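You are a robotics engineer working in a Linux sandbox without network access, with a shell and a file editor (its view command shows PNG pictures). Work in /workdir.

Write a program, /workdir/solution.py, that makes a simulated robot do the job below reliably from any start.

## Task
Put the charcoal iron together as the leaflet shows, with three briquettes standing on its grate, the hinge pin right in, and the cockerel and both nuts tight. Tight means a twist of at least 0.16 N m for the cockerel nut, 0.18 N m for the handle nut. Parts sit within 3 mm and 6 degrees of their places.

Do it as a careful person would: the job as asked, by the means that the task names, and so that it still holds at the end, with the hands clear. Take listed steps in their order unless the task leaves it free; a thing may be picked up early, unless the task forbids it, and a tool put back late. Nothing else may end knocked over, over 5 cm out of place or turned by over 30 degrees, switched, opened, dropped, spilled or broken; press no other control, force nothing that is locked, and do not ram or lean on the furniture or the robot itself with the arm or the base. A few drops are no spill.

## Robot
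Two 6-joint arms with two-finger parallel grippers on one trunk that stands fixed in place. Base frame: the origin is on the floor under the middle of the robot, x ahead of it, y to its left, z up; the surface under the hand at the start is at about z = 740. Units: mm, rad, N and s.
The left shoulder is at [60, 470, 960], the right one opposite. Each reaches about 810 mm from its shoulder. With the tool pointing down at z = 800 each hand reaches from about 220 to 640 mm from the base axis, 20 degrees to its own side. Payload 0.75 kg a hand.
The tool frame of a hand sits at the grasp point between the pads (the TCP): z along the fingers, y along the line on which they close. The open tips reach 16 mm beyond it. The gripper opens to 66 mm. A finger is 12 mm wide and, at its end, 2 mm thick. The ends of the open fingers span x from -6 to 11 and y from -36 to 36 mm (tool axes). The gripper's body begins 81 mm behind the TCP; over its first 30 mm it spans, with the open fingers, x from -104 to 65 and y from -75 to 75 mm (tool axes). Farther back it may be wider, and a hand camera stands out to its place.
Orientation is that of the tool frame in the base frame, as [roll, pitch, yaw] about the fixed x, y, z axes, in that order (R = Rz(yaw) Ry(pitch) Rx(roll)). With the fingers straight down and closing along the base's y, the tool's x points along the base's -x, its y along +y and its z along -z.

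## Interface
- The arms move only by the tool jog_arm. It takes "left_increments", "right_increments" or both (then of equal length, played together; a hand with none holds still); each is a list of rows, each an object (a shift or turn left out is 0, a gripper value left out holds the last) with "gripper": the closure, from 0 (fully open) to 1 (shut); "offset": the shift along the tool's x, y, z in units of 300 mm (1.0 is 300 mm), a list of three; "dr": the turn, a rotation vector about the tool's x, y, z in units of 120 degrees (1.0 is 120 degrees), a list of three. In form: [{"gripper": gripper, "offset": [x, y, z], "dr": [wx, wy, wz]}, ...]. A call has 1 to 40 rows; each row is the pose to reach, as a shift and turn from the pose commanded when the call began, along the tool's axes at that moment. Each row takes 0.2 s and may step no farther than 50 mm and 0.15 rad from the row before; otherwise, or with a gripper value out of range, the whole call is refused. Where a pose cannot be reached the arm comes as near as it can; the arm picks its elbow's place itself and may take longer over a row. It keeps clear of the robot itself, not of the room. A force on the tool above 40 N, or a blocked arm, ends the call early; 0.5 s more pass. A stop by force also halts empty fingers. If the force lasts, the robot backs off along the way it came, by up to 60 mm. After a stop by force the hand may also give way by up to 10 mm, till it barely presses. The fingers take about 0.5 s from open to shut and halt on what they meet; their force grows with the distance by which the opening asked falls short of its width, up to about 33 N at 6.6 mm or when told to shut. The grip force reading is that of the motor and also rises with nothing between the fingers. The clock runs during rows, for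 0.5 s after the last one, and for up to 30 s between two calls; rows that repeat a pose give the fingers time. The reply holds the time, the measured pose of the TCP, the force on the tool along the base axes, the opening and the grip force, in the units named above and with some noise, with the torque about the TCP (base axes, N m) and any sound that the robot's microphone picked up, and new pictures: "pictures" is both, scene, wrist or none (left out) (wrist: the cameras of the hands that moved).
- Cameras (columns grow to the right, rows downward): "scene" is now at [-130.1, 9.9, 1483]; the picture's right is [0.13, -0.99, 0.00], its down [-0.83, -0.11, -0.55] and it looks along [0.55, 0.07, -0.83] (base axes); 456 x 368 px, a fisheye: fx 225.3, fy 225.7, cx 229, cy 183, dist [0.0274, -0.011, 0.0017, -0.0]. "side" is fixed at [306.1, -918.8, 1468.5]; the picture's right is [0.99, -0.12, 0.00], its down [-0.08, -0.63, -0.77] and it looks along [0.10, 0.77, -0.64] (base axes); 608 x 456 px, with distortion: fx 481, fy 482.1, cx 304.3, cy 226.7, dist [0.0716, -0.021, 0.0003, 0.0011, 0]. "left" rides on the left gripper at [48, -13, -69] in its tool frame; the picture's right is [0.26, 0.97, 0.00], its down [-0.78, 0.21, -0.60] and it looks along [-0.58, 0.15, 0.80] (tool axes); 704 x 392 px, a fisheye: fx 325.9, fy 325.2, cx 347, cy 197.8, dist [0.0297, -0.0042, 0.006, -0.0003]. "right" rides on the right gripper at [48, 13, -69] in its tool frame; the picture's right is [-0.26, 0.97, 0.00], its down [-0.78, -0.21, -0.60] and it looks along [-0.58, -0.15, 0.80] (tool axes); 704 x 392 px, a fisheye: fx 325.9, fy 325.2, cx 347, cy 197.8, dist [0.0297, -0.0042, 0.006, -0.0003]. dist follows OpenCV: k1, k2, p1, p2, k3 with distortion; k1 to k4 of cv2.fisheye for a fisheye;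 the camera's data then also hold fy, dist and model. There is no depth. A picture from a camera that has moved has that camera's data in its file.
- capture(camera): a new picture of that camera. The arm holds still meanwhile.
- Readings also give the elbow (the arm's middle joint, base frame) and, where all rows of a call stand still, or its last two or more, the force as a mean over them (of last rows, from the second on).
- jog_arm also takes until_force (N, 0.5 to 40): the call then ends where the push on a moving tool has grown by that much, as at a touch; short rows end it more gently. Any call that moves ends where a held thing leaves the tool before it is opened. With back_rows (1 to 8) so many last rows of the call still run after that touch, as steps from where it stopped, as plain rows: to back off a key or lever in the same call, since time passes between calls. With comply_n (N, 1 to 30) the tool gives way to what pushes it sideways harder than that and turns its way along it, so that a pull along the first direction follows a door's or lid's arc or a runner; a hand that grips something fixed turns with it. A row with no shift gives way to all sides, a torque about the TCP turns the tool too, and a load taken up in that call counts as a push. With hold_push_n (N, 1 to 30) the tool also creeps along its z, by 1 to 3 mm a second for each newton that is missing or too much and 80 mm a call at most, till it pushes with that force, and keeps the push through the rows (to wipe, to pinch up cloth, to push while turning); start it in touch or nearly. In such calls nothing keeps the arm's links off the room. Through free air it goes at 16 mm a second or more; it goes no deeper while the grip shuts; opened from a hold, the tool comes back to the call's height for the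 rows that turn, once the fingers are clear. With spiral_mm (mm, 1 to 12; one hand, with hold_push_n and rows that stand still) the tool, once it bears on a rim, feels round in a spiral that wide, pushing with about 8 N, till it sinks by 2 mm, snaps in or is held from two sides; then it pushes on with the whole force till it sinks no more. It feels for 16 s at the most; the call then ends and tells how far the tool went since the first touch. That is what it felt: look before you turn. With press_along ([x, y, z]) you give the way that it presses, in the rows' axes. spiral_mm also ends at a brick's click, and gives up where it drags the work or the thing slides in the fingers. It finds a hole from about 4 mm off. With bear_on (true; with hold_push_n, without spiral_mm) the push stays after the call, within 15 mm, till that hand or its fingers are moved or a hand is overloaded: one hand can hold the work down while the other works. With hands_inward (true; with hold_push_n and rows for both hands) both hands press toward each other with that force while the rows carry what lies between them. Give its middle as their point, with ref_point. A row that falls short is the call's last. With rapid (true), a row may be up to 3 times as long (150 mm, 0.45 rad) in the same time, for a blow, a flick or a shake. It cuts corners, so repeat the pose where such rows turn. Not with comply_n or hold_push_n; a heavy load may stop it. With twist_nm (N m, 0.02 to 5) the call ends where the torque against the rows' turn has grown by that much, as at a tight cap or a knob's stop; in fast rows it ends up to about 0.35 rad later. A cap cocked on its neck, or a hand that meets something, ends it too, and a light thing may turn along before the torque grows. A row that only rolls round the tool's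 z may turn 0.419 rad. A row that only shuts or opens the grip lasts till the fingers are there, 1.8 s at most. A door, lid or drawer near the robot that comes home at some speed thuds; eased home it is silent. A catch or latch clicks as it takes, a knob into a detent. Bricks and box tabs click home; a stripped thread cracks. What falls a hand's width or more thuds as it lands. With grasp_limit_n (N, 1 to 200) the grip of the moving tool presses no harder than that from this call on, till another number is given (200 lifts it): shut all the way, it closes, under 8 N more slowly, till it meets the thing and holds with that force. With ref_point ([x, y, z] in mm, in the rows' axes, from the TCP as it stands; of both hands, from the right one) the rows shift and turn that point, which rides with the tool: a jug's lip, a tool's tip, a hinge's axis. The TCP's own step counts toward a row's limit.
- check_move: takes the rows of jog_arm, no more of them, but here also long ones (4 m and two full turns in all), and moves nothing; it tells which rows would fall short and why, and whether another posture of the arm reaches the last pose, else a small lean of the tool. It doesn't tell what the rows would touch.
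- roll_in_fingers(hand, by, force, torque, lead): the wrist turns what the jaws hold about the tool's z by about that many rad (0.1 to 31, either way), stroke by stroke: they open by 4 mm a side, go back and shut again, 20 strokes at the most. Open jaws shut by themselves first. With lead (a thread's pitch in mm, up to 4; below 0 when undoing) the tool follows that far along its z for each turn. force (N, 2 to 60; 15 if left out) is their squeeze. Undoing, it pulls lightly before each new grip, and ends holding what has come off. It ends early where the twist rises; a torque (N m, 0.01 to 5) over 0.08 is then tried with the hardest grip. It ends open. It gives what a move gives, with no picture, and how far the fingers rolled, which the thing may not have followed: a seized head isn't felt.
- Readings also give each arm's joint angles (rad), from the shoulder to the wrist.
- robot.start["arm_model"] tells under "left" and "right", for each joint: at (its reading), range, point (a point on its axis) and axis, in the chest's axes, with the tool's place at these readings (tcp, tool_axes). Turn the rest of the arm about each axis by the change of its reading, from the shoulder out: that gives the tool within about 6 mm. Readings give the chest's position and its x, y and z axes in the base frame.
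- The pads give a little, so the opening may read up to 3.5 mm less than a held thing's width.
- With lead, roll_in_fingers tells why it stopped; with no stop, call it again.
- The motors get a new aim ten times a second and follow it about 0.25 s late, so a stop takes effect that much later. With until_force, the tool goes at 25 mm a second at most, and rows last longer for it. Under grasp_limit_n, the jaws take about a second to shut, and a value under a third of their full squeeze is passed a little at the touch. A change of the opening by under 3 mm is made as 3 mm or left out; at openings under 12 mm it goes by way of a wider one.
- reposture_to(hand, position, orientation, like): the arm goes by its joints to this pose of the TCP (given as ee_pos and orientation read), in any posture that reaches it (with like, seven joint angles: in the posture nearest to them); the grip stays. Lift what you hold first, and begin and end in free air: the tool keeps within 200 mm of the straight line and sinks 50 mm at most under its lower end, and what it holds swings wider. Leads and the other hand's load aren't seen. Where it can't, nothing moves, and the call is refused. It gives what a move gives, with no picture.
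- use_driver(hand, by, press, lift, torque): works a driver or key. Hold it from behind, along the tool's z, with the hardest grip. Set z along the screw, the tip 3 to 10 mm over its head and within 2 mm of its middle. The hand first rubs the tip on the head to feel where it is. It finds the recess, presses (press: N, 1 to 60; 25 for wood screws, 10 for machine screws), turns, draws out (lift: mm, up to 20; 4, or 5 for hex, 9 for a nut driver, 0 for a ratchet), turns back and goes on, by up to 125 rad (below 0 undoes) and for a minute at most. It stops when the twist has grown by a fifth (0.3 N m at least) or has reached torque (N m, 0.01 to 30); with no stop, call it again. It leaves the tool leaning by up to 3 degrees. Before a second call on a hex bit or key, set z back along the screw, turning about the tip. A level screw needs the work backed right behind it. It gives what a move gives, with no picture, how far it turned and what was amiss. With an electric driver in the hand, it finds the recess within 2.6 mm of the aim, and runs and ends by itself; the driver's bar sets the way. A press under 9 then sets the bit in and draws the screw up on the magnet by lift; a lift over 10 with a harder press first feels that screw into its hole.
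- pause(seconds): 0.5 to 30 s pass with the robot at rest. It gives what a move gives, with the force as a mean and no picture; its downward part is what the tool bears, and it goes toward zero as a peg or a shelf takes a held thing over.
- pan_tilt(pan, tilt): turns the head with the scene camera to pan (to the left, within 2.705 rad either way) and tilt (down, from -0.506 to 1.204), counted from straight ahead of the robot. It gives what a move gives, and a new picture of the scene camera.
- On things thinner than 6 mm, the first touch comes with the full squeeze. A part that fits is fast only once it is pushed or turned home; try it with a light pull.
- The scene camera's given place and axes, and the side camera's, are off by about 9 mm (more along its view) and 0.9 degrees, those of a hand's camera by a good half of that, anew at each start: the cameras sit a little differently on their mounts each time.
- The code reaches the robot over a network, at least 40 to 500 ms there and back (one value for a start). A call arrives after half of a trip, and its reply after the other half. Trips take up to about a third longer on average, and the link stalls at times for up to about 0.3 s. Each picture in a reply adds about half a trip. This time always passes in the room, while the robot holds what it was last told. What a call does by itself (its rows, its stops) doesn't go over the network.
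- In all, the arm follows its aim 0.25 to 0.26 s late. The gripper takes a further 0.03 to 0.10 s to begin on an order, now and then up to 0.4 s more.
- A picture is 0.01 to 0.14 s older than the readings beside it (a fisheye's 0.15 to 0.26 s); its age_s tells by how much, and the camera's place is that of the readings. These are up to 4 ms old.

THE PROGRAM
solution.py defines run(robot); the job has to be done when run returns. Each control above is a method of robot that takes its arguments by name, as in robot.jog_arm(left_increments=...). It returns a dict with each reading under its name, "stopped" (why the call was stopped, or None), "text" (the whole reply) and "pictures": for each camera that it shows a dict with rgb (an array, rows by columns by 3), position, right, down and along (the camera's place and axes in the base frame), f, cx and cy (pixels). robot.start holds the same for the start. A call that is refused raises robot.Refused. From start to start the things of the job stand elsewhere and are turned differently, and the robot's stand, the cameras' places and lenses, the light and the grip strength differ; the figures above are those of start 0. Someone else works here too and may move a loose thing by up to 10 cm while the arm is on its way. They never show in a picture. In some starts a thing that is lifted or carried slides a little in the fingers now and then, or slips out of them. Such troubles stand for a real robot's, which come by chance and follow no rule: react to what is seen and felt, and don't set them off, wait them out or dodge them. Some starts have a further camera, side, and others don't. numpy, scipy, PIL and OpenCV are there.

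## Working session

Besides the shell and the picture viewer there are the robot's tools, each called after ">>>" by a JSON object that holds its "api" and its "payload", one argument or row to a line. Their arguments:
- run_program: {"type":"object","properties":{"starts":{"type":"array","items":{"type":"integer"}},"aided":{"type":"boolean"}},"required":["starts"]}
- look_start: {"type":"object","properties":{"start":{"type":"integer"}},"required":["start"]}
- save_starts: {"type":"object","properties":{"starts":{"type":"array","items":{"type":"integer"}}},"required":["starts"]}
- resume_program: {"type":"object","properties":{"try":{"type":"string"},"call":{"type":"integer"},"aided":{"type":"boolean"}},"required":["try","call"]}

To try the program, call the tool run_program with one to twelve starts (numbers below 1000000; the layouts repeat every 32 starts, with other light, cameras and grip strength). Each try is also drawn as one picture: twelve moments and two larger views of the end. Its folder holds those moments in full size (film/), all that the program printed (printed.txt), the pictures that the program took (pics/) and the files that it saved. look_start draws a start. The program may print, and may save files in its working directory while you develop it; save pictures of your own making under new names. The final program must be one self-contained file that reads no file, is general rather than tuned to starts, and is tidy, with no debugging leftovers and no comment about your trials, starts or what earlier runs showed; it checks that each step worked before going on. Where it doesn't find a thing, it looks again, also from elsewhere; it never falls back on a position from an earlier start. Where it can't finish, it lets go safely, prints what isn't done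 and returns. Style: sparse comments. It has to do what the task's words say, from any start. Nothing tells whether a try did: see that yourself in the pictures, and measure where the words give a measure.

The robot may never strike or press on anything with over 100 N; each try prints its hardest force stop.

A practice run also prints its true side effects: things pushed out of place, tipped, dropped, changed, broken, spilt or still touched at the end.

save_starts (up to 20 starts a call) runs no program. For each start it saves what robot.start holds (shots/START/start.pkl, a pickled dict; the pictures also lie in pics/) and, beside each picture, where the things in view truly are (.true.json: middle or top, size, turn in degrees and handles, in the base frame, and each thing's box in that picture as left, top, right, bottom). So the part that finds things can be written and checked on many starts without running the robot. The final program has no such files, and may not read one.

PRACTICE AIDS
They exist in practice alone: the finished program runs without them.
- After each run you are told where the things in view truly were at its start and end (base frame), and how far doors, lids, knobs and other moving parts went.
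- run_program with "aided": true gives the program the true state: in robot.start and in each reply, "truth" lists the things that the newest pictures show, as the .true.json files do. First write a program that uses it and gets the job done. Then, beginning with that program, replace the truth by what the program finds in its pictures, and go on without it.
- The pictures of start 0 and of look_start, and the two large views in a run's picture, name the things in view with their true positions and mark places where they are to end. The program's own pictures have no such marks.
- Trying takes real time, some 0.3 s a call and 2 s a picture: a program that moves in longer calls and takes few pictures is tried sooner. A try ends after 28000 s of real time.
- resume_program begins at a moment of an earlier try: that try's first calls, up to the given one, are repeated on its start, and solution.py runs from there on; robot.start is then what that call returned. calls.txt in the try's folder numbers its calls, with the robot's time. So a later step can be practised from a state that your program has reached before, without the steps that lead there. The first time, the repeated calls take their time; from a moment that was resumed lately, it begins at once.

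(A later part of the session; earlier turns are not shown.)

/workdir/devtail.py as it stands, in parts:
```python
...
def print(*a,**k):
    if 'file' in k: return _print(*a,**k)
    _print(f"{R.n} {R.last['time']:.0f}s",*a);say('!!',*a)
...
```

```bash
cd /workdir; grep -v -E 'reached|close|CK' runs/027_start18/trace.txt | sed -n '/approach/,$p' | sed -E 's/\[ */[/g; s/ +/ /g' | cut -c1-170 | awk '!/stroke/ || /True/'
```

```text
549 1347s approach r gap7.6 F[1. 2. 1.] [-0.5 0.6 1.2]
550 1349s slide r gap7.6 F[1. 3. 3.] 7.4 [-0.2 -0.2 0.3] -0.3
551 1350s slide r gap7.6 F[2. 4. -4.] 7.4 [-0.4 0.1 0.6] -0.6
553 1353s bear r gap7.6 F[-3. -5. 8.] -0.8 [-0.6 -0.7 -3.7]
555 1363s pulled r gap7.6 F[-3. -5. -16.] False 5.3 0.1
622 1522s stroke r gap7.6 F[-0. 2. 0.] 142.7 [0. 0. 0.] [-0.18, 0.07, -0.18] True
626 1528s look r cockerel:0.45[-0.2 0.1 -0.2][-0. -0.6 -1. ]
626 1528s seated cockerel[311. 4. 850.] [0.1 -0.1 -0.4] [0.1 0.6 -0.8] score0.45 n406 share1.00
626 1528s plan short sleeve[537. -241. 750.] r0@[537. -241.] r0@[341. -153.]
628 1538s look r short sleeve:0.84[0.4 -0. -1.5][0.1 0.1 2.6]
629 1540s look r short sleeve:0.74[1.1 0.5 -1.1][-0.1 0.1 -0.4]
630 1542s look r short sleeve:0.60[0.2 -0. -0.3][0. 0.1 0. ]
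634 1549s look r short sleeve:0.70[0.8 0. -0.7][0. -0.8 -0.7]
634 1549s plan short sleeve[537. -242. 804.] r0@[537. -242.] r1@[341. -152.]
635 1553s look r lid:0.74[-0.1 0.3 0.5][0. 0.2 -0.2] short sleeve:0.64[0.9 0. -2.3][-1.7 3.2 0.8]
636 1556s look r lid:0.75[0.5 0.3 0.3][-0.2 0.2 -0.1] short sleeve:0.62[0.8 0.1 -2.2][-1.6 3.2 1. ]
637 1557s look r lid:0.75[-0. 0.3 0.5][-0. 0.2 -0. ] short sleeve:0.60[0.9 0. -2.2][-1.8 3. 1. ]
638 1559s approach r gap14.5 F[1. 0. 2.] [0. 0.5 1. ]
639 1561s slide r gap14.5 F[2. 0. 2.] 94.5 [-0.7 -0.2 0.4] -0.4
640 1562s slide r gap14.5 F[2. 0. 3.] 84.7 [-0.3 0. -0.2] 0.2
641 1564s slide r gap14.5 F[0. 2. 4.] 74.8 [-0.5 0. 0.3] -0.3
642 1566s slide r gap14.5 F[0. 1. 2.] 65.0 [-0.3 0.1 0.1] -0.1
643 1567s slide r gap14.5 F[2. 1. 2.] 55.2 [-0.5 0. 0.4] -0.4
644 1569s slide r gap14.5 F[0. 1. 3.] 45.3 [-0.5 -0. -0.5] 0.5
645 1571s slide r gap14.5 F[2. 2. 3.] 35.5 [-0.5 -0.1 -0.6] 0.6
646 1572s slide r gap14.5 F[1. 1. 2.] 25.7 [-0.6 -0.1 -1.4] 1.4
647 1574s slide r gap14.5 F[-0. 2. 3.] 15.8 [-0.6 -0.2 -0.4] 0.4
648 1576s slide r gap14.5 F[0. 0. 2.] 6.0 [-1. -0.4 -0.5] 0.5
652 1583s look r short sleeve:0.40[-1.1 0.6 -6.2][-1. 0.3 -0.6]
652 1583s seated short sleeve[340. -153. 831.] [-0.3 -0.2 -0.8] [-0. -0.3 0. ] score0.40 n98 share0.89
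652 1583s plan short sleeve[611. -251. 750.] r15@[611. -251.] r15@[320. -44.]
654 1595s look r short sleeve:0.63[-0.3 0. -0.4][-1. 0.3 -0.1]
655 1598s look r short sleeve:0.52[-0. 0.3 -2.1][0.4 -0.1 1.9]
656 1599s look r short sleeve:0.57[-0.2 0.1 -0.7][-0.4 0.4 0.5]
660 1606s look r short sleeve:0.63[-0.5 -0.1 -0.8][-0.4 1.1 0. ]
660 1606s plan short sleeve[610. -251. 803.] r15@[610. -251.] r16@[320. -44.]
662 1613s look r lid:0.66[0.7 -0.2 -0.7][-0.2 -0.1 0.1] short sleeve:0.45[-0.3 0. -1.7][1.1 -2.3 -0. ]
663 1615s look r lid:0.68[0.8 -0.2 0.4][0. 0.4 0. ] short sleeve:0.48[-0.4 -0. -1.7][0.4 -1. -0.2]
664 1616s look r lid:0.68[0.5 0.1 0.2][-0.1 0.3 -0. ] short sleeve:0.49[-0.3 -0.1 -1.5][0.3 -0.7 -0.8]
665 1618s approach r gap13.9 F[2. 2. 2.] [0.3 0.9 -0.4]
666 1620s slide r gap13.9 F[1. 2. 4.] 94.5 [-0.1 0.3 -0.2] 0.2
667 1621s slide r gap13.9 F[1. 1. 2.] 84.7 [-0.4 -0.3 -0.4] 0.4
668 1623s slide r gap13.9 F[0. 1. 2.] 74.8 [-0. -0. 0.3] -0.3
669 1625s slide r gap13.9 F[2. 2. 2.] 65.0 [-0.5 0.7 -0.6] 0.6
670 1626s slide r gap13.9 F[0. 1. 3.] 55.2 [-0.6 0.2 -0.4] 0.4
671 1628s slide r gap13.9 F[2. 1. 2.] 45.3 [-0.5 0.7 0.7] -0.7
672 1630s slide r gap13.9 F[0. 1. 2.] 35.5 [-0.6 0.4 0.1] -0.1
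673 1632s slide r gap13.9 F[0. 1. 2.] 25.7 [0.1 -0. 0.5] -0.5
674 1633s slide r gap13.9 F[1. 1. 3.] 15.8 [-0.7 -0.1 0.3] -0.3
675 1635s slide r gap13.9 F[1. 0. 3.] 6.0 [-0.6 -0.3 0.2] -0.2
679 1642s look r short sleeve:0.45[1. -0.7 -10.8][0.4 2. -0.5]
679 1642s seated short sleeve[321. -45. 832.] [-0.3 -0. -0.3] [0.1 -0.7 0. ] score0.45 n87 share0.83
679 1642s plan shield[570. -366. 759.] r15@[570. -366.] r15@[330. -98.]
680 1648s look r shield:0.91[0.2 0.3 -0.2][-1.8 0.2 0.1]
681 1650s look r shield:0.90[-0.2 0.1 -0.3][-1.1 -0.2 0. ]
682 1652s look r shield:0.90[-0.4 0. -0. ][-0.6 -0.1 0. ]
686 1658s look r shield:0.81[-0.1 0.1 -0.1][-0.7 -0.1 -0. ]
686 1658s plan shield[568. -367. 810.] r15@[568. -367.] r15@[330. -98.]
689 1673s look r lid:- shield:0.93[0. 0. -0.][-0.4 -0.1 -0.1]
690 1677s look r lid:0.60[-0.1 -0.1 -0.2][-0. -0.1 0.3] shield:0.88[-0.1 0. 0. ][-0.2 0.1 0. ]
691 1680s look r lid:0.77[0.1 -0.3 -0.8][0.2 -0.1 -0.1] shield:0.92[0.1 -0. 0.1][-0.2 0. 0. ]
693 1685s look r lid:- shield:0.93[0.1 0. -0. ][-0.1 -0.1 -0.1]
694 1687s look r lid:- shield:0.93[0. 0. 0.][-0.1 -0. -0. ]
695 1689s approach r gap53.5 F[2. 2. 3.] [-0.3 -0. -0.9]
696 1691s slide r gap53.5 F[0. 1. 1.] 74.5 [-0.4 -0.6 -2.2] 2.2
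697 1692s slide r gap53.5 F[0. 2. 3.] 65.3 [-0.5 -1. -2.8] 2.8
698 1694s slide r gap53.5 F[2. 1. 2.] 56.1 [-0.5 -1. -2.2] 2.2
699 1696s slide r gap53.5 F[1. 2. 1.] 46.9 [-0.4 -0.9 -2.4] 2.4
700 1697s slide r gap53.5 F[0. 2. 2.] 37.6 [-0.8 -1.8 -1.5] 1.5
701 1699s slide r gap53.5 F[2. 2. 2.] 28.4 [-0.9 -0.9 -2.8] 2.8
702 1701s slide r gap53.5 F[1. 2. 2.] 19.2 [-1. -0.9 -3. ] 3.0
703 1702s slide r gap53.5 F[2. 1. 2.] 10.0 [-1. -1.6 -2.9] 2.9
707 1710s look r shield:0.96[0.8 -0.4 -0.3][-0.3 0.2 0.4]
707 1710s seated shield[331. -98. 843.] [0.5 -0.3 -0.1] [-0.1 -0.1 0.4] score0.96 n505 share0.85
707 1710s plan long sleeve[267. -249. 759.] r0@[267. -249.] r0@[340. -153.]
708 1716s look r long sleeve:0.70[0. 0.3 0.8][0.1 -0.1 0.7]
709 1719s look r long sleeve:0.61[0.6 0.6 -1.1][-0.1 0.2 0.3]
710 1720s look r long sleeve:0.61[0.2 0.9 -0.3][0.2 0.2 -0.9]
714 1727s look r long sleeve:0.67[0.4 0.1 -0.3][0.1 0.1 -1.3]
714 1727s plan long sleeve[265. -250. 813.] r0@[265. -250.] r1@[339. -153.]
715 1731s look r lid:0.73[-0.7 -0.2 1.2][0.1 0.6 0.2] long sleeve:0.61[0. 0. -0.1][0.2 0. -0.1]
716 1734s look r lid:0.76[-0.4 -0.4 1.2][-0.1 0.7 0.2] long sleeve:0.63[0. -0. -0.1][0. 0. 0.5]
717 1735s look r lid:0.74[-0.4 0.2 1.3][0.2 0.5 -0. ] long sleeve:0.64[0. -0.1 -0.1][-0.1 0. 0.6]
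718 1737s approach r gap13.9 F[1. 2. 2.] [-0.1 -0. -0.9]
719 1738s slide r gap13.9 F[-0. 1. 3.] 72.5 [-0.1 -0.5 -1.3] 1.3
720 1740s slide r gap13.9 F[0. 2. 3.] 62.7 [-0. -0.5 -1.5] 1.5
721 1742s slide r gap13.9 F[1. 3. 2.] 52.9 [0.2 -0.5 -1. ] 1.0
722 1744s slide r gap13.9 F[2. 1. 2.] 43.1 [0.1 -0.5 -0.9] 0.9
723 1745s slide r gap13.9 F[0. 1. 3.] 33.4 [-0.4 -0.8 -0.7] 0.7
724 1747s slide r gap13.9 F[0. 2. 2.] 23.6 [-0. -0.5 -1.4] 1.4
725 1749s slide r gap13.9 F[1. 1. 3.] 13.8 [-0.1 -0.5 -1.6] 1.6
726 1750s slide r gap13.9 F[1. 2. 3.] 4.0 [-0.2 -0.6 -1. ] 1.0
728 1753s bear r gap13.9 F[-2. -2. 7.] -0.3 [-0.2 -0.9 -3.2]
732 1760s look r long sleeve:0.52[-0.2 0.5 -4.3][-0. -0.6 0.9]
732 1760s seated long sleeve[340. -153. 861.] [-0.3 -0.1 -1.9] [0.2 0.2 0. ] score0.52 n120 share0.88
732 1760s plan long sleeve[281. -368. 759.] r15@[281. -368.] r15@[320. -45.]
733 1765s look r long sleeve:0.65[0.2 -0.2 -3.7][-0. -0.4 1.5]
734 1768s look r long sleeve:0.72[0.4 0.9 -0.1][0.1 -0. -0.5]
735 1769s look r long sleeve:0.70[-0. 0.5 0.1][0.1 -0. -0.6]
739 1776s look r long sleeve:0.61[0.1 -0. -0.9][0.3 -0. 0.8]
739 1776s plan long sleeve[279. -367. 812.] r15@[279. -367.] r15@[320. -45.]
741 1787s look r lid:0.71[0.5 -0.4 -0.2][-0.3 0.1 0.2] long sleeve:0.47[0.5 -0.2 -2.8][-0.2 1.6 0.1]
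742 1789s look r lid:0.70[0.1 -0.2 -0.3][-0.1 0.1 0.1] long sleeve:0.48[0.4 -0.1 -2.3][-0. 1.5 0.1]
743 1791s look r lid:0.69[0.2 -0.2 -0.1][-0.2 0.1 0.1] long sleeve:0.43[0.3 -0. -2.6][-0.4 1.7 1. ]
744 1793s approach r gap14.9 F[1. 1. 2.] [-0.4 -0.5 -1. ]
745 1794s slide r gap14.9 F[0. 0. 2.] 72.5 [-0. -0.8 -0.9] 0.9
746 1796s slide r gap14.9 F[2. 1. 3.] 62.7 [0.3 -0.7 -0.4] 0.4
747 1798s slide r gap14.9 F[1. 1. 3.] 52.9 [0.3 -0.4 -0.7] 0.7
748 1800s slide r gap14.9 F[-0. 1. 2.] 43.1 [0.3 -0.6 -0.3] 0.3
749 1801s slide r gap14.9 F[0. 0. 3.] 33.4 [0. -0.9 0.1] -0.1
750 1803s slide r gap14.9 F[1. 1. 4.] 23.6 [-0.1 -0.8 -0.3] 0.3
751 1805s slide r gap14.9 F[1. 0. 3.] 13.8 [-0.1 -1. -0.4] 0.4
752 1806s slide r gap14.9 F[1. 2. 1.] 4.0 [0.4 -0.2 -0.8] 0.8
754 1809s bear r gap14.9 F[-1. -2. 7.] -0.7 [0.1 -0.3 -2.8]
758 1818s look r long sleeve:0.56[0.3 -0. -5.9][-0.6 -0.1 -1.2]
758 1818s seated long sleeve[320. -45. 862.] [-0.2 0.1 -1.7] [0.2 -0.4 0. ] score0.56 n97 share0.81
758 1818s plan handle[430. 421. 752.] l30@[430. 421.] l30@[329. -99.]
761 1832s look l handle:0.60[0.5 -0.6 -0.7][1.6 0.3 0.1]
762 1835s look l handle:0.52[0.2 -0.1 -1.7][0. -0. 0.1]
763 1837s look l handle:0.45[0.6 -0.1 -1.4][-0.4 0.1 0.2]
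767 1844s look l handle:0.43[0.6 0.1 -0.2][-0.8 0.4 0.1]
767 1844s plan handle[431. 421. 804.] l30@[431. 421.] l29@[329. -99.]
770 1856s look l lid:0.39[-1.3 1. -2.2][1.8 -0.3 -1.1] handle:0.42[-0.7 0.2 0.2][0.6 -0.8 -0.2]
771 1859s look l lid:0.44[-0. 0.9 1.3][1.8 0.9 -0.8] handle:0.39[0.4 0.5 -1.2][0.4 -1. -0.3]
772 1861s look l lid:0.49[1.2 -1. -4.8][-1. -1.7 0.4] handle:0.40[0.5 0.4 -1.2][0.2 -0.9 -0.2]
773 1863s approach l gap21.8 F[6. -10. -1.] [-0.5 0.6 -3. ]
774 1865s slide l gap21.8 F[0. -0. 4.] 34.5 [-0.4 1. -3. ] 3.0
775 1866s slide l gap22.1 F[3. -5. 11.] 26.9 [-1.3 3. -10.2] 10.2
776 1871s felt l gap22.1 F[6. -11. 0.] 26.9 [-0.8 1.3 -5. ] 10.2
777 1877s felt l gap22.1 F[6. -11. -0.] 26.9 [-0.6 -1.3 0.3] 4.9
778 1879s slide l gap22.1 F[-2. 5. 0.] 19.2 [0.1 -1.1 -0.8] 0.8
779 1880s slide l gap22.1 F[-2. 4. 4.] 11.6 [-0.7 -1. -3.3] 3.3
780 1886s felt l gap22.1 F[5. -11. -2.] 11.6 [-0.4 -1.2 0.5] -0.5
781 1887s slide l gap22.1 F[-2. 4. 4.] 4.0 [-0.5 -1.1 -3.1] 3.1
782 1892s felt l gap22.1 F[4. -6. -1.] 4.0 [-0.3 -1.1 -1.2] 1.2
786 1898s bear l gap22.1 F[-0. 3. 11.] -3.1 [-0.9 -0.6 -5.4]
790 1904s look l handle:0.64[0.3 -0.2 -2.2][-0.3 -0.2 -0.3]
790 1904s seated handle[330. -98. 892.] [0.2 -0.1 -2. ] [-0.2 -0.2 -0.3] score0.64 n812 share0.98
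790 1904s plan nut[459. -569. 747.] r0@[459. -569.] r0@[339. -153.]
793 1918s look r nut:0.74[-0.3 -1.3 1.4][-1.5 -1.1 -0.4]
794 1920s look r nut:0.64[-0.2 -0.1 1.8][-0.6 -1. -0.6]
795 1922s look r nut:0.71[-0.5 0.4 1.4][-0.6 -1.1 -0.8]
799 1928s look r nut:0.66[0.5 -0.3 0.8][-1.4 -1.4 -0.9]
799 1928s plan nut[460. -569. 802.] r0@[460. -569.] r1@[339. -153.]
802 1942s look r lid:0.66[2.3 -0.3 -2. ][0.3 -0.3 0.3] nut:0.60[-0.1 0.1 0.7][-0.2 -0.9 -0.3]
803 1944s look r lid:0.64[0.1 0.4 -0.4][0.1 0. 0. ] nut:0.56[0.1 0.2 0.1][0.4 -0.6 -0.5]
804 1946s look r lid:0.70[0. 0.4 0.3][-0. 0.2 -0.2] nut:0.62[-0. 0.2 0.1][0.3 -0.2 -0. ]
805 1948s approach r gap24.8 F[1. 1. 2.] [-0.8 0.5 -0.8]
806 1949s slide r gap24.8 F[0. -0. 4.] 12.5 [-0.4 -0.5 0.1] -0.1
807 1950s slide r gap24.8 F[6. 6. -1.] 12.5 [0.4 0.1 0.5] -0.5
810 1954s bear r gap24.4 F[-2. -4. 8.] -3.9 [-0.1 -0.1 -3.1]
812 1964s pulled r gap23.8 F[-0. 1. -16.] False 6.9 0.7
855 2083s stroke r gap23.8 F[-0. -0. 0.] 36.7 [0. 0. 0.] [0.05, 0.02, -0.27] True
859 2088s look r nut:0.50[-0.7 0.2 3.3][-0.4 -1.9 -0.5]
859 2088s seated nut[339. -152. 913.] [0.2 0.3 2.5] [-1.3 0.1 -0.1] score0.50 n331 share1.00
860 2094s look r nut:0.68[-0.6 -2.3 3.8][0.6 0.5 -0.4]
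860 2094s seated nut[339. -152. 913.] [-0.4 0.1 1.9] [0.1 -0.5 -0. ] score0.68 n206 share1.00
860 2094s plan nut[618. -517. 747.] r0@[618. -517.] r0@[320. -45.]
861 2100s look r nut:0.75[2.6 2. -0.9][-1.2 -0.9 -0.1]
862 2102s look r nut:0.66[0.1 -0.3 0.1][0.3 -1.1 0.1]
863 2104s look r nut:0.71[-0.2 -0.1 0.8][-0.3 -0.8 0.1]
867 2111s look r nut:0.68[0.5 0.1 -0.1][-0.1 -1.2 -0. ]
867 2111s plan nut[617. -516. 801.] r0@[617. -516.] r0@[321. -45.]
870 2124s look r lid:0.65[-0.7 -0.2 -0.8][-0.5 0.1 -0.1] nut:0.66[-0.1 0. 0.5][-0.3 -0.5 -0. ]
871 2126s look r lid:0.62[-0.5 -0.1 -0.8][-0.2 -0. -0.1] nut:0.65[-0.1 0. 0.3][-0.1 -0.3 -0.2]
872 2128s look r lid:0.63[-0.3 -0.1 -0.6][0. -0. -0.1] nut:0.63[0. 0. 0.1][0. -0.3 -0.2]
873 2130s approach r gap24.8 F[1. 2. 2.] [-0.9 -0. -1.1]
874 2131s slide r gap24.8 F[0. 1. 3.] 12.5 [-0.3 -0.1 -1.5] 1.5
875 2132s slide r gap24.8 F[-0. 0. 1.] 12.5 [-0.2 -0.1 -0.4] 0.4
879 2138s bear r gap24.8 F[1. 2. 13.] -4.5 [-1.2 0.1 -5. ]
881 2148s pulled r gap24.8 F[3. 4. -15.] False 6.1 0.3
924 2267s stroke r gap23.8 F[1. 2. 2.] -25.5 [0. 0. 0.] [-0.19, 0.07, -0.23] True
928 2272s look r nut:0.48[-0.2 -0.3 2.1][0.4 -1.1 0.8]
928 2272s seated nut[322. -44. 914.] [-0.1 -0.3 1.8] [-0. -0.8 0.2] score0.48 n319 share0.98
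```

View /workdir/runs/027_start18/film.png

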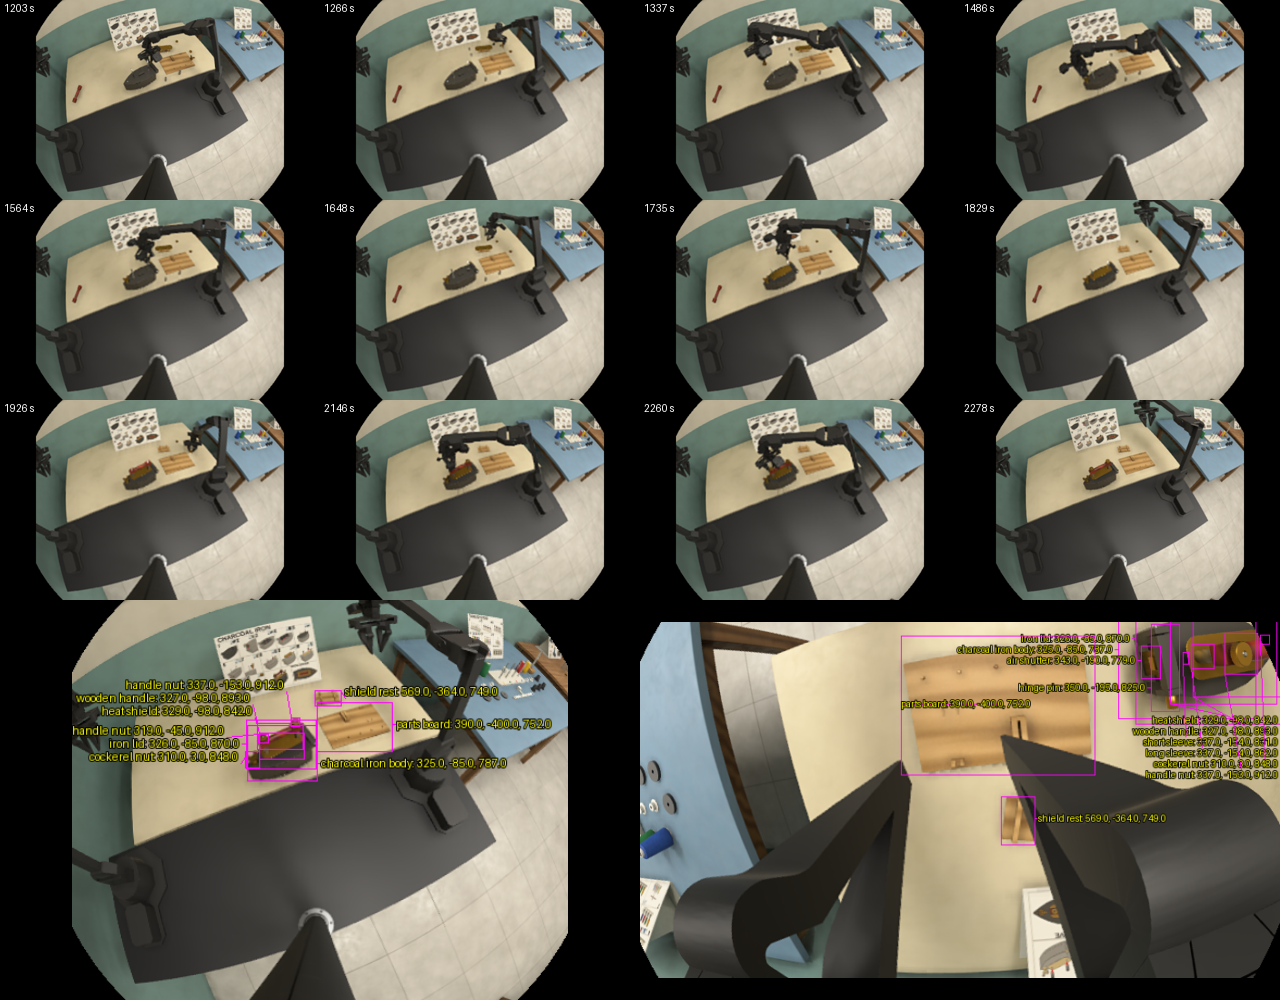

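```bash
cd /workdir; ls -l --time-style=full-iso solution.py runs/027_start18/ck/498.pkl runs/027_start18/trace.txt runs/027_start18/film.png | cut -c25-; ls -l --time-style=full-iso runs/027_start18/dbg | sed -n '2p;$p' | cut -c25-; ls -ld --time-style=full-iso runs/01[3-6]* | cut -c25-; du -sh runs; df -h /workdir | tail -1; cat src/d_view.py | head -120
```

```text
  425281 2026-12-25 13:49:20.553961525 +0000 runs/027_start18/ck/498.pkl
 1149671 1970-01-01 00:00:00.000000000 +0000 runs/027_start18/film.png
   19632 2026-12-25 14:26:15.056353069 +0000 runs/027_start18/trace.txt
  115653 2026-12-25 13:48:55.463717599 +0000 solution.py
  82569 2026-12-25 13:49:39.957505613 +0000 0501.jpg
  90648 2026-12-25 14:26:15.056353069 +0000 0928.jpg
 4096 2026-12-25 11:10:23.928407544 +0000 runs/013_start1
 4096 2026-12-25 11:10:34.020407969 +0000 runs/013_start12
 4096 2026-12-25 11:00:30.240382503 +0000 runs/013_start18
 4096 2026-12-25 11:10:44.120408395 +0000 runs/013_start2
 4096 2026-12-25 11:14:55.240418987 +0000 runs/014_start1
 4096 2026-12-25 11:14:58.460419123 +0000 runs/014_start2
 4096 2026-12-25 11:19:40.052431000 +0000 runs/015_start18
 4096 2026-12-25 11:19:39.452430975 +0000 runs/015_start21
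 4096 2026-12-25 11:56:19.344523763 +0000 runs/016_start1
 4096 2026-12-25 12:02:44.000539987 +0000 runs/016_start12
 4096 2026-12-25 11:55:54.040522695 +0000 runs/016_start18
 4096 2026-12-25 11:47:33.380501578 +0000 runs/016_start2
1.4G	runs
/dev/vda        252G  3.2G   78G   4% /


# Pictures

def camera_pose(picture):
    axes = np.array([picture["right"], picture["down"], picture["along"]]).T
    return frame(picture["position"], Rotation.from_matrix(axes).as_matrix())


def soft(x):
    return 1 / (1 + np.exp(-np.clip(x, -30, 30)))


def pick(image, uv):
    """An image's values at any array of pixel positions."""
    flat = np.float32(uv).reshape(-1, 2)
    n = len(flat)
    flat = np.concatenate([flat, np.zeros((-n % 256 + 256, 2), np.float32)]).reshape(-1, 256, 2)
    out = cv2.remap(image, flat, None, cv2.INTER_LINEAR, borderMode=cv2.BORDER_REPLICATE)
    return out.reshape(-1, *image.shape[2:])[:n].reshape(uv.shape[:-1] + image.shape[2:]) / np.float32(255)


def backdrop(image, mask, default):
    """The smooth level of an image where the mask is set, spread over the rest."""
    pair = cv2.resize(np.float32(np.dstack([image * mask, mask])), None, fx=0.125, fy=0.125, interpolation=cv2.INTER_AREA)
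    pair = cv2.GaussianBlur(pair, (0, 0), 3) + 0.1 * cv2.GaussianBlur(pair, (0, 0), 10)
    return cv2.resize((pair[..., 0] + 0.002 * default) / (pair[..., 1] + 0.002), image.shape[::-1])


class View:
    """A fisheye picture, with maps of its edges and of how much each pixel looks like each material."""

    def __init__(self, picture, tint=None):
        self.f = np.array([picture["f"], picture["fy"]])
        self.c = np.array([picture["cx"], picture["cy"]])
        self.k = np.array(picture["dist"])
        self.rgb = picture["rgb"]
        self.size = np.array(self.rgb.shape[1::-1])
        pixels = np.dstack(np.indices(self.rgb.shape[:2])[::-1])
        self.free = np.uint8(255) * (norm((pixels - self.c) / self.f, axis=2) < 1.04)
        self.coarse = self.rays(pixels[1::4, 1::4] + 0.5).reshape(-1, 3)

        rgb = cv2.GaussianBlur(np.float32(self.rgb), (0, 0), 0.85) + 4
        self.slope = [np.int16(cv2.Sobel(rgb, cv2.CV_32F, *d, ksize=1) * 127.5) for d in ((1, 0), (0, 1))]
        light = rgb.mean(2)
        u, v = np.log(rgb[..., 0] / rgb[..., 1]), np.log(rgb[..., 1] / rgb[..., 2])
        if tint is None:
            table = (light > 110) & (u > -0.03) & (u < 0.2) & (v > 0.13) & (v < 0.36)
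            tint = (np.median(u[table]), np.median(v[table])) if table.sum() > 500 else (0.1, 0.22)
        self.tint = tint
        u, v = u - tint[0], v - tint[1]
        table = (light > 80) & (abs(u) < 0.06) & (abs(v + 0.02) < 0.08)
        light = light / (np.median(light[table]) if table.sum() > 500 else 180)
        table &= light > 0.7
        u, v = u - backdrop(u, table, 0), v - backdrop(v, table, 0)
        wood = soft((u - 0.11) / 0.025) * soft((0.2 - v + u) / 0.05) * soft((v - u + 0.16) / 0.04)
        light = light / backdrop(light, table | ((wood > 0.5) & (light > 0.6)), 1)
        lit = soft((light - 0.16) / 0.03)
        brass, red = soft((v - u - 0.2) / 0.05), soft((u - 0.38 - 0.3 * np.maximum(v - 0.3, 0)) / 0.05)
        self.light = np.uint8(255 * np.minimum(light, 1))
        self.like = np.uint8(255 * np.array([
            soft((0.66 - light) / 0.05) * soft((0.17 - v) / 0.04) * soft((0.2 - u) / 0.04) * soft((u + 0.2) / 0.03),
            np.maximum(soft((-0.07 - v) / 0.018), soft((0.72 - light) / 0.04) * (1 - brass) * (1 - red)),
            brass * lit, red * lit, wood * soft((light - 0.33) / 0.05),
            soft((0.08 - abs(u)) / 0.015) * soft((0.09 - abs(v - 0.02)) / 0.015) * soft((light - 0.5) / 0.05),
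            soft((0.62 - light / cv2.morphologyEx(light, cv2.MORPH_CLOSE, np.ones((9, 9)))) / 0.06)]))

    def project(self, P):
        r = np.hypot(P[..., 0], P[..., 1]) + 1e-9
        a = np.minimum(np.arctan2(r, P[..., 2]), 1.7)
        s, k = a * a, self.k
        bent = a * (1 + s * (k[0] + s * (k[1] + s * (k[2] + s * k[3]))))
        return self.c + self.f * P[..., :2] * (bent / r)[..., None]

    def rays(self, uv):
        m = (np.asarray(uv, float) - self.c) / self.f
        bent = norm(m, axis=-1) + 1e-9
        a, k = bent, self.k
        for _ in range(6):
            s = a * a
            a = bent / (1 + s * (k[0] + s * (k[1] + s * (k[2] + s * k[3]))))
        return np.concatenate([m * (np.sin(a) / bent)[..., None], np.cos(a)[..., None]], -1)

    def shows(self, uv, border=4):
        inside = ((uv > border) & (uv < self.size - 1 - border)).all(-1)
        return inside & (pick(self.free, uv) > 0.9)

    def edges_of(self, shape, T, others=(), pitch=4.0):
        """The visible edge points of a shape at T; T and the other things are in the camera's frame."""
        e = shape.seen_edges(inv(T)[:3, 3], pitch / self.f[0])
        Q = carry(T, e.P)
        keep = self.shows(self.project(Q))
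        for other, where in others:
            back = inv(where)
            keep[keep] = ~other.hides(back[:3, 3], carry(back, Q[keep]), 0.3, 0.985)
        e.share = np.full(len(keep), (keep & e.rim).sum() / (e.rim.sum() + 1e-9))
        return SimpleNamespace(**{k: v[keep] for k, v in vars(e).items()})

    def lay(self, e, T):
        """Pixels and outward normals of edge points, and how a shift of a point moves it along that normal."""
        Q = carry(T, e.P)
        uv = self.project(Q)
        J = np.stack([self.project(Q + 0.01 * a) - uv for a in (X, Y, Z)], -1) / 0.01 @ T[:3, :3]
        run = np.einsum("nij,nj->ni", J, np.cross(e.out, unit(Q) @ T[:3, :3]))
        n = unit(run[:, ::-1] * [1, -1])
        n *= np.sign(np.einsum("ni,nij,nj->n", n, J, e.out))[:, None]
        return uv, n, np.einsum("ni,nij->nj", n, J)

    def nearest_edges(self, e, uv, n, reach):
        """For each point, how far along its normal the likeliest edge lies, and how clear that edge is."""
        steps = np.arange(-np.ceil(reach) - 1, np.ceil(reach) + 1.1, 0.5)
        line = uv[:, None] + n[:, None] * steps[:, None]
        band = line[:, :, None] + (n[:, ::-1] * [1, -1])[:, None, None] * np.array([-1.5, 0, 1.5])[:, None]
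        gx, gy = (pick(s, band).mean(2) for s in self.slope)
        nx, ny = n[:, 0, None, None], n[:, 1, None, None]
        across = gx * nx + gy * ny
        g, askew = norm(across, axis=2), norm(gx * ny - gy * nx, axis=2)
        like = np.zeros((2, *g.shape))
        for tone in np.unique(e.tone):
            i = e.tone == tone
```

```bash
cd /workdir; cat > speed.py <<'E'
import sys,os,glob
run='runs/'+sys.argv[1]
T={}
for l in open(run+'/calls.txt'):
    p=l.split()
    try:T[int(p[0])]=float(p[1])
    except: pass
fs=sorted((int(os.path.basename(f)[:-4]),os.path.getmtime(f)) for f in glob.glob(run+'/ck/*.npy'))
for (a,s),(b,t) in zip(fs,fs[1:]):
    if a in T and b>a: print(f"{a}-{b} sim {T[b]-T[a]:.0f} real {t-s:.0f} ratio {(t-s)/(T[b]-T[a]):.2f}")
E
python3 speed.py 027_start18; echo; python3 speed.py 016_start18 | tail -22; nproc; uptime; top -bn1 | head -12
```

```text
498-507 sim 28 real 39 ratio 1.41
507-516 sim 23 real 38 ratio 1.66
516-525 sim 25 real 36 ratio 1.47
525-534 sim 22 real 35 ratio 1.60
534-542 sim 20 real 29 ratio 1.50
542-625 sim 205 real 387 ratio 1.88
625-626 sim 1 real 4 ratio 2.76
626-634 sim 21 real 30 ratio 1.43
634-651 sim 33 real 65 ratio 1.97
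651-652 sim 1 real 3 ratio 2.48
652-660 sim 23 real 30 ratio 1.31
660-678 sim 35 real 59 ratio 1.69
678-679 sim 1 real 4 ratio 2.55
679-686 sim 16 real 24 ratio 1.52
686-706 sim 50 real 80 ratio 1.61
706-707 sim 1 real 4 ratio 2.94
707-714 sim 17 real 28 ratio 1.66
714-731 sim 32 real 75 ratio 2.32
731-732 sim 1 real 4 ratio 3.04
732-739 sim 16 real 24 ratio 1.52
739-757 sim 40 real 73 ratio 1.82
757-758 sim 2 real 4 ratio 2.67
758-767 sim 26 real 37 ratio 1.42
767-789 sim 59 real 150 ratio 2.54
789-790 sim 1 real 4 ratio 3.15
790-799 sim 24 real 30 ratio 1.25
799-858 sim 158 real 455 ratio 2.87
858-860 sim 7 real 12 ratio 1.57
860-867 sim 16 real 25 ratio 1.52
867-927 sim 160 real 423 ratio 2.64

221-230 sim 25 real 25 ratio 1.02
230-238 sim 17 real 20 ratio 1.14
238-248 sim 27 real 35 ratio 1.30
248-258 sim 23 real 35 ratio 1.54
258-265 sim 14 real 21 ratio 1.53
265-273 sim 14 real 21 ratio 1.49
273-280 sim 13 real 21 ratio 1.60
280-288 sim 13 real 19 ratio 1.52
288-295 sim 13 real 22 ratio 1.64
295-303 sim 13 real 19 ratio 1.45
303-310 sim 13 real 21 ratio 1.63
310-318 sim 13 real 22 ratio 1.65
318-325 sim 13 real 22 ratio 1.65
325-333 sim 14 real 20 ratio 1.42
333-340 sim 13 real 20 ratio 1.49
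340-355 sim 31 real 42 ratio 1.35
355-363 sim 20 real 24 ratio 1.19
363-370 sim 13 real 17 ratio 1.35
370-371 sim 5 real 8 ratio 1.57
371-372 sim 2 real 4 ratio 1.90
372-373 sim 2 real 4 ratio 1.90
373-374 sim 2 real 4 ratio 1.97
2
 14:28:22 up  5:55,  0 users,  load average: 0.03, 0.02, 0.00
top - 14:28:22 up  5:55,  0 users,  load average: 0.03, 0.02, 0.00
Tasks: 80 total, 1 running, 79 sleep, 0 d-sleep, 0 stopped, 0 zombie
%Cpu(s):  0.0 us,  2.3 sy,  0.0 ni, 88.4 id,  0.0 wa,  0.0 hi,  0.0 si,  9.3 st 
MiB Mem :   3984.7 total,   3703.6 free,    314.8 used,    180.6 buff/cache     
MiB Swap:      0.0 total,      0.0 free,      0.0 used.   3669.9 avail Mem 

  PID USER      PR  NI    VIRT    RES    SHR S  %CPU  %MEM     TIME+ COMMAND
    1 root      10 -10   66236  13780   9900 S   0.0   0.3   1:04.57 process_a+
    2 root      20   0       0      0      0 S   0.0   0.0   0:00.00 kthreadd
    3 root      20   0       0      0      0 S   0.0   0.0   0:00.00 pool_work+
    4 root       0 -20       0      0      0 I   0.0   0.0   0:00.00 kworker/R+
    5 root       0 -20       0      0      0 I   0.0   0.0   0:00.00 kworker/R+
```

```bash
cd /workdir; for d in runs/0{10,11,12,13,16}_*; do f=$(ls -tr $d/ck/*.npy 2>/dev/null| head -1); echo $d $( [ -n "$f" ] && date -r $f +%T) $(date -r $d/trace.txt +%T 2>/dev/null) $(tail -1 $d/calls.txt); done; ls runs | tr '\n' ' '; sed -n 120,209p src/d_view.py
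```

```text
runs/010_start11 137 277.0 s jog_arm
runs/010_start16 138 328.5 s jog_arm
runs/011_start0 151 315.1 s jog_arm
runs/011_start1 151 279.5 s jog_arm
runs/011_start2 151 291.9 s jog_arm
runs/011_start3 151 300.8 s jog_arm
runs/012_start1 24 81.0 s jog_arm
runs/012_start12 24 89.3 s jog_arm
runs/012_start15 24 79.9 s jog_arm
runs/012_start18 26 70.5 s jog_arm
runs/012_start2 24 83.5 s jog_arm
runs/012_start23 24 85.6 s jog_arm
runs/012_start27 24 78.5 s jog_arm
runs/012_start4 24 82.9 s jog_arm
runs/012_start5 24 79.2 s jog_arm
runs/012_start6 24 81.5 s jog_arm
runs/012_start8 24 82.2 s jog_arm
runs/012_start9 24 78.3 s jog_arm
runs/013_start1 10:59:21 11:10:01 240 604.4 s jog_arm
runs/013_start12 10:59:20 11:10:10 197 648.7 s jog_arm
runs/013_start18 10:59:37 11:00:23 18 48.1 s jog_arm
runs/013_start2 10:59:21 11:10:23 233 677.8 s jog_arm
runs/016_start1 11:35:36 11:55:38 359 931.0 s jog_arm
runs/016_start12 11:35:36 12:01:54 471 1314.1 s jog_arm
runs/016_start18 11:35:56 11:55:12 375 890.2 s jog_arm
runs/016_start2 11:35:36 11:47:09 194 595.6 s jog_arm
002_start1 004_start1 005_start1 005_start3 006_start3 006_start8 007_start3 008_start7 009_start7 010_start11 010_start16 011_start0 011_start1 011_start2 011_start3 012_start1 012_start12 012_start15 012_start18 012_start2 012_start23 012_start27 012_start4 012_start5 012_start6 012_start8 012_start9 013_start1 013_start12 013_start18 013_start2 014_start1 014_start2 015_start18 015_start21 016_start1 016_start12 016_start18 016_start2 017_start18 018_start18 019_start18 020_start18 021_start18 022_start18 023_start18 024_start18 025_start18 026_start18 027_start18             i = e.tone == tone
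            like[:, i] = pick(self.like[tone], np.array([line[i] + n[i, None] * d for d in (-2.5, 2.5)]))
        inner = 0.08 + 0.92 * np.minimum(*like)
        outer = (0.1 + 0.9 * like[0]) * (1 - 0.6 * like[1])
        outer = np.where((e.tone == STEEL)[:, None], np.maximum(outer, 0.45), outer)
        clear = np.where(e.rim[:, None], outer, np.maximum(0.6 * inner, 0.25 * (e.tone == STEEL)[:, None]))
        clear = clear * g * g / (g * g + 8 + 50 * pick(self.light, line) + 3 * askew * askew) * (pick(self.free, line) > 0.9)
        clear[:, 1:-1] *= (g[:, 1:-1] >= g[:, :-2]) & (g[:, 1:-1] > g[:, 2:])
        best = 1 + np.argmax((clear * (g + 1) ** 0.3 * np.exp(-(steps / reach) ** 2))[:, 1:-1], axis=1)
        i = np.arange(len(uv))
        a, b, c = g[i, best - 1], g[i, best], g[i, best + 1]
        return steps[best] + 0.25 * np.clip((a - c) / (a - 2 * b + c - 1e-6), -1, 1), clear[i, best]

    def covered(self, shapes, grow):
        """The pixels that shapes, posed in the camera's frame and grown by some mm, cover."""
        mask = np.zeros(len(self.coarse), bool)
        for shape, T in shapes:
            back = inv(T)
            mask |= shape.hides(back[:3, 3], carry(back, 2000 * self.coarse), grow)
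        mask = np.float32(mask).reshape(self.size[1] // 4, -1)
        return cv2.resize(mask, tuple(self.size), interpolation=cv2.INTER_LINEAR) > 0.2

    def fit(self, shape, T, prior, cov, others, reaches, pitch):
        """Slides a shape from T onto the picture's edges; cov is the doubt of the prior, in the shape's frame."""
        stiff = np.linalg.inv(cov)
        for step, reach in enumerate(reaches):
            if step % 2 == 0:
                e = self.edges_of(shape, T, others, pitch)
                if e.rim.sum() < 4:
                    return SimpleNamespace(T=T, score=0.0, count=0.0, share=0.0, doubt=0.0)
            uv, n, G = self.lay(e, T)
            d, clear = self.nearest_edges(e, uv, n, reach)
            J = np.c_[G, np.cross(e.P, G)]
            off, x = untwist(inv(prior) @ T), np.zeros(6)
            for _ in range(4):
                r = d - J @ x
                w = clear / (1 + (r / (0.45 * reach)) ** 2) ** 2 / (0.5 + 0.35 * reach) ** 2
                info = J.T @ (J * w[:, None])
                x = np.linalg.solve(info + stiff, J.T @ (w * d) - stiff @ off)
            T = T @ twist(x)
        off = untwist(inv(prior) @ T)
        hit = np.minimum(clear * 1.6, 1) * np.exp(-0.5 * (r / 0.9) ** 2)
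        weight = np.where(e.rim, 1, 0.3)
        noise = np.linalg.inv(info + 1e-3 * stiff)
        return SimpleNamespace(T=T, score=hit @ weight / weight.sum(), count=weight.sum() * pitch, share=e.share[0],
                               doubt=off @ stiff @ off, error=noise @ (info + stiff) @ off, noise=noise)

    def seek(self, shape, T, cov, others=(), pitch=None):
        """The best fit of a shape that is expected at T, searched for as widely as its covariance asks."""
        size = shape.radius * self.f[0] / norm(carry(T, shape.centre))
        pitch = pitch or np.clip(size / 18, 2, 6)
        e = self.edges_of(shape, T, others, 2 * pitch)
        if e.rim.sum() < 3:
            return SimpleNamespace(T=T, score=0.0, count=0.0, share=0.0, doubt=0.0)
        G = self.lay(e, T)[2]
        J = np.c_[G, np.cross(e.P, G)]
        reach = 2.5 * np.sqrt(np.percentile((J @ cov * J).sum(1), 80))
        starts = [T]
        if reach > max(6, min(size / 5, 12)):
            starts += [U for _, U in self.scan(shape, T, min(reach, 90), 2)]
        first = np.clip(reach, 3, np.clip(size / 5, 4, 16))
        reaches = np.geomspace(first, 1.6, 4 if first < 5 else 6 if first < 9 else 10)
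        fits = [self.fit(shape, U, T, cov, others, reaches, pitch) for U in starts]
        return max(fits, key=lambda f: f.score * f.count / (f.count + size) - 0.004 * f.doubt)

    def scan(self, shape, T, reach, keep):
        """The best places of a shape's outline within reach (pixels) of T, as (score, pose)."""
        size = shape.radius * self.f[0] / norm(carry(T, shape.centre))
        e = shape.seen_edges(inv(T)[:3, 3], np.clip(size / 10, 2.5, 30) / self.f[0])
        if e.rim.sum() < 8:
            return []
        uv, n, _ = self.lay(e, T)
        gap = np.clip(size / 14, 2, 5)
        steps = np.arange(-(reach // gap), reach // gap + 1) * gap
        moves = np.stack(np.meshgrid(steps, steps), -1)
        score = np.zeros(moves.shape[:2])
        for tone in np.unique(e.tone[e.rim]):
            i = e.rim & (e.tone == tone)
            at = moves[:, :, None] + uv[i]
            within, beyond = (pick(self.like[tone], at + n[i] * d * gap) for d in (-1, 1))
            score += np.where(self.shows(at, 0), within * (1 - 0.75 * beyond), 0.3).sum(2)
        score /= e.rim.sum()
        peaks = np.argwhere(score >= cv2.dilate(score, np.ones((5, 5))))
        peaks = sorted(peaks, key=lambda p: -score[tuple(p)])[:keep]
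        middle = uv.mean(0)
        found = []
        for p in peaks:
            a, b = self.rays(middle), self.rays(middle + moves[tuple(p)])
            found.append((score[tuple(p)], turn(unit(np.cross(a, b)), angle(a, b)) @ T))
        return found
```

```bash
cd /workdir; for d in runs/012_*; do echo $d $(find $d -type f -newermt 2020-01-01 -printf '%TT %f\n' | sort | sed -n '1p;$p' | cut -c1-8,19-) $(stat -c '%w' $d | cut -c12-19); done; cat src/b_shape.py | sed -n 1,135p
```

```text
runs/012_start1 10:09:200 solution.py 10:11:440 log.pkl 10:09:20
runs/012_start12 10:11:170 solution.py 10:13:350 log.pkl 10:11:17
runs/012_start15 10:10:160 solution.py 10:12:460 log.pkl 10:10:16
runs/012_start18 10:12:080 solution.py 10:14:060 log.pkl 10:12:08
runs/012_start2 10:10:210 solution.py 10:12:460 log.pkl 10:10:21
runs/012_start23 10:10:230 solution.py 10:12:520 log.pkl 10:10:23
runs/012_start27 10:09:200 solution.py 10:11:500 log.pkl 10:09:20
runs/012_start4 10:10:230 solution.py 10:12:520 log.pkl 10:10:23
runs/012_start5 10:09:200 solution.py 10:11:430 log.pkl 10:09:20
runs/012_start6 10:11:150 solution.py 10:13:250 log.pkl 10:11:15
runs/012_start8 10:09:200 solution.py 10:11:520 log.pkl 10:09:20
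runs/012_start9 10:11:230 solution.py 10:13:360 log.pkl 10:11:23


# Shapes

class Piece:
    """A stack of outlines (counter-clockwise about the stacking direction) joined by facets."""

    def __init__(self, rings, tone, solid=True, drawn=True):
        r = np.array(rings, float)
        nxt = np.roll(r, -1, 1)
        side = unit(np.cross(nxt[1:] - r[:-1], r[1:] - nxt[:-1]))
        cap = unit(np.cross(r - r[:, :1], nxt - r[:, :1]).sum(1))
        faces = np.concatenate([np.broadcast_to(-cap[0], side[:1].shape), side,
                                np.broadcast_to(cap[-1], side[:1].shape)])
        around = np.stack([r, nxt, faces[:-1], faces[1:]], 2).reshape(-1, 4, 3)
        along = np.stack([r[:-1], r[1:], np.roll(side, 1, 1), side], 2).reshape(-1, 4, 3)
        self.edges = np.concatenate([around, along])
        if callable(drawn):
            self.edges = self.edges[drawn(self.edges[:, :2].mean(1))]
        elif not drawn:
            self.edges = self.edges[:0]
        self.sharp = (self.edges[:, 2] * self.edges[:, 3]).sum(1) < 0.78
        self.points = r.reshape(-1, 3) if solid else None
        self.tone = tone

    def moved(self, T):
        self.edges = np.concatenate([carry(T, self.edges[:, :2]), self.edges[:, 2:] @ T[:3, :3].T], 1)
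        if self.points is not None:
            self.points = carry(T, self.points)
        return self


def prism(outline, z0, z1, tone, **options):
    return Piece([[(x, y, z) for x, y in outline] for z in (z0, z1)], tone, **options)


def box(xs, ys, zs, tone, **options):
    (a, b), (c, d) = sorted(xs), sorted(ys)
    return prism([(a, c), (b, c), (b, d), (a, d)], *zs, tone, **options)


def circle(radius, n=20, x=0.0, y=0.0):
    a = np.arange(n) * 2 * np.pi / n
    return np.c_[x + radius * np.cos(a), y + radius * np.sin(a)]


def lathe(profile, tone, n=20, x=0.0, y=0.0, **options):
    return Piece([np.c_[circle(r, n, x, y), np.full(n, z)] for r, z in profile], tone, **options)


def mark(outline, z, tone, closed=True):
    """A line on a face that looks along +z, such as a hole's rim."""
    piece = prism(outline, z - 1, z, tone, solid=False)
    n = len(outline)
    piece.edges = piece.edges[n:2 * n - (not closed)]
    piece.edges[:, 2] = Z
    piece.sharp = np.ones(len(piece.edges), bool)
    return piece


class Shape:
    def __init__(self, pieces):
        self.edges = np.concatenate([p.edges for p in pieces])
        self.sharp = np.concatenate([p.sharp for p in pieces])
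        self.tone = np.concatenate([np.full(len(p.edges), p.tone) for p in pieces])
        self.hulls = [ConvexHull(p.points) for p in pieces if p.points is not None]
        planes = [np.unique(h.equations.round(4), axis=0) for h in self.hulls]
        self.planes = np.concatenate(planes).astype(np.float32)
        self.first = np.cumsum([0] + [len(p) for p in planes[:-1]])
        self.corners = np.concatenate([h.points[h.vertices] for h in self.hulls])
        self.centre = (self.corners.min(0) + self.corners.max(0)) / 2
        self.half = np.ptp(self.corners, axis=0) / 2
        self.radius = norm(self.corners - self.centre, axis=1).max()

    @lru_cache(None)
    def skin(self, pitch):
        """Points all over the surface, about pitch apart."""
        points = [self.corners]
        for hull in self.hulls:
            for a, b, c in hull.points[hull.simplices]:
                n = int(1.5 * max(norm(b - a), norm(c - b), norm(a - c)) / pitch) + 1
                i, j = np.tril_indices(n + 1)
                points.append(a + np.outer(i / n, b - a) + np.outer(j / n, c - b))
        points = np.concatenate(points)
        points = points[self.depth(points) > -0.5]
        points = points[np.argsort(-norm(points - self.centre, axis=1))]
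        return points[np.unique(np.round(points / pitch), axis=0, return_index=True)[1]]

    def depth(self, P):
        """Roughly the distance of points from the shape, negative inside."""
        d = np.float32(P) @ self.planes[:, :3].T + self.planes[:, 3]
        return np.maximum.reduceat(d, self.first, axis=1).min(1)

    def distance(self, P):
        """The least distance of each set of points from the shape, a lower bound where it is large."""
        d = (abs(P - self.centre) - self.half).max(-1)
        near = d < 24
        if near.any():
            d[near] = np.maximum(d[near], self.depth(P[near]))
        return d.min(-1)

    def hides(self, eye, P, grow=-0.25, reach=1.0):
        """Whether the shape lies between the eye and each point."""
        ray = P - eye
        t = np.clip(ray @ (self.centre - eye) / (ray * ray).sum(1), 0, reach)
        near = norm(eye + ray * t[:, None] - self.centre, axis=1) < self.radius + max(grow, 0)
        out = np.zeros(len(P), bool)
        if near.any():
            rate = np.float32(ray[near]) @ self.planes[:, :3].T
            rate[rate == 0] = 1e-9
            t = np.float32(grow - self.planes[:, :3] @ eye - self.planes[:, 3]) / rate
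            enter = np.maximum.reduceat(np.where(rate < 0, t, 0), self.first, axis=1)
            leave = np.minimum.reduceat(np.where(rate > 0, t, reach), self.first, axis=1)
            out[near] = (np.maximum(enter, 0) < np.minimum(leave, reach)).any(1)
        return out

    def seen_edges(self, eye, pitch):
        """Points on the edges that show from the eye, about pitch (rad) apart."""
        a, b, n1, n2 = self.edges.transpose(1, 0, 2)
        sight = eye - (a + b) / 2
        f1, f2 = (n1 * sight).sum(1) > 0, (n2 * sight).sum(1) > 0
        use = np.flatnonzero((f1 != f2) | (self.sharp & f1))
        seen = norm(np.cross(b - a, unit(sight)), axis=1) / norm(sight, axis=1)
        ends = np.cumsum(seen[use]) / pitch
        at = np.arange(0.5, ends[-1], 1.0) if len(use) else np.zeros(0)
        k = np.searchsorted(ends, at)
        e = use[k]
        t = 1 - (ends[k] - at) * pitch / seen[e]
        P = a[e] + (b - a)[e] * t[:, None]
        out = unit(np.cross((b - a)[e], P - eye))
        out *= np.where((out * (n1 + n2)[e]).sum(1) < 0, -1, 1)[:, None]
        keep = ~self.hides(eye, P)
        beyond = P + out * norm(P - eye, axis=1)[:, None] * 0.005
        rim = (f1 != f2)[e] & ~self.hides(eye, beyond, 0, 9)
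        return SimpleNamespace(P=P[keep], out=out[keep], rim=rim[keep], tone=self.tone[e][keep])
```

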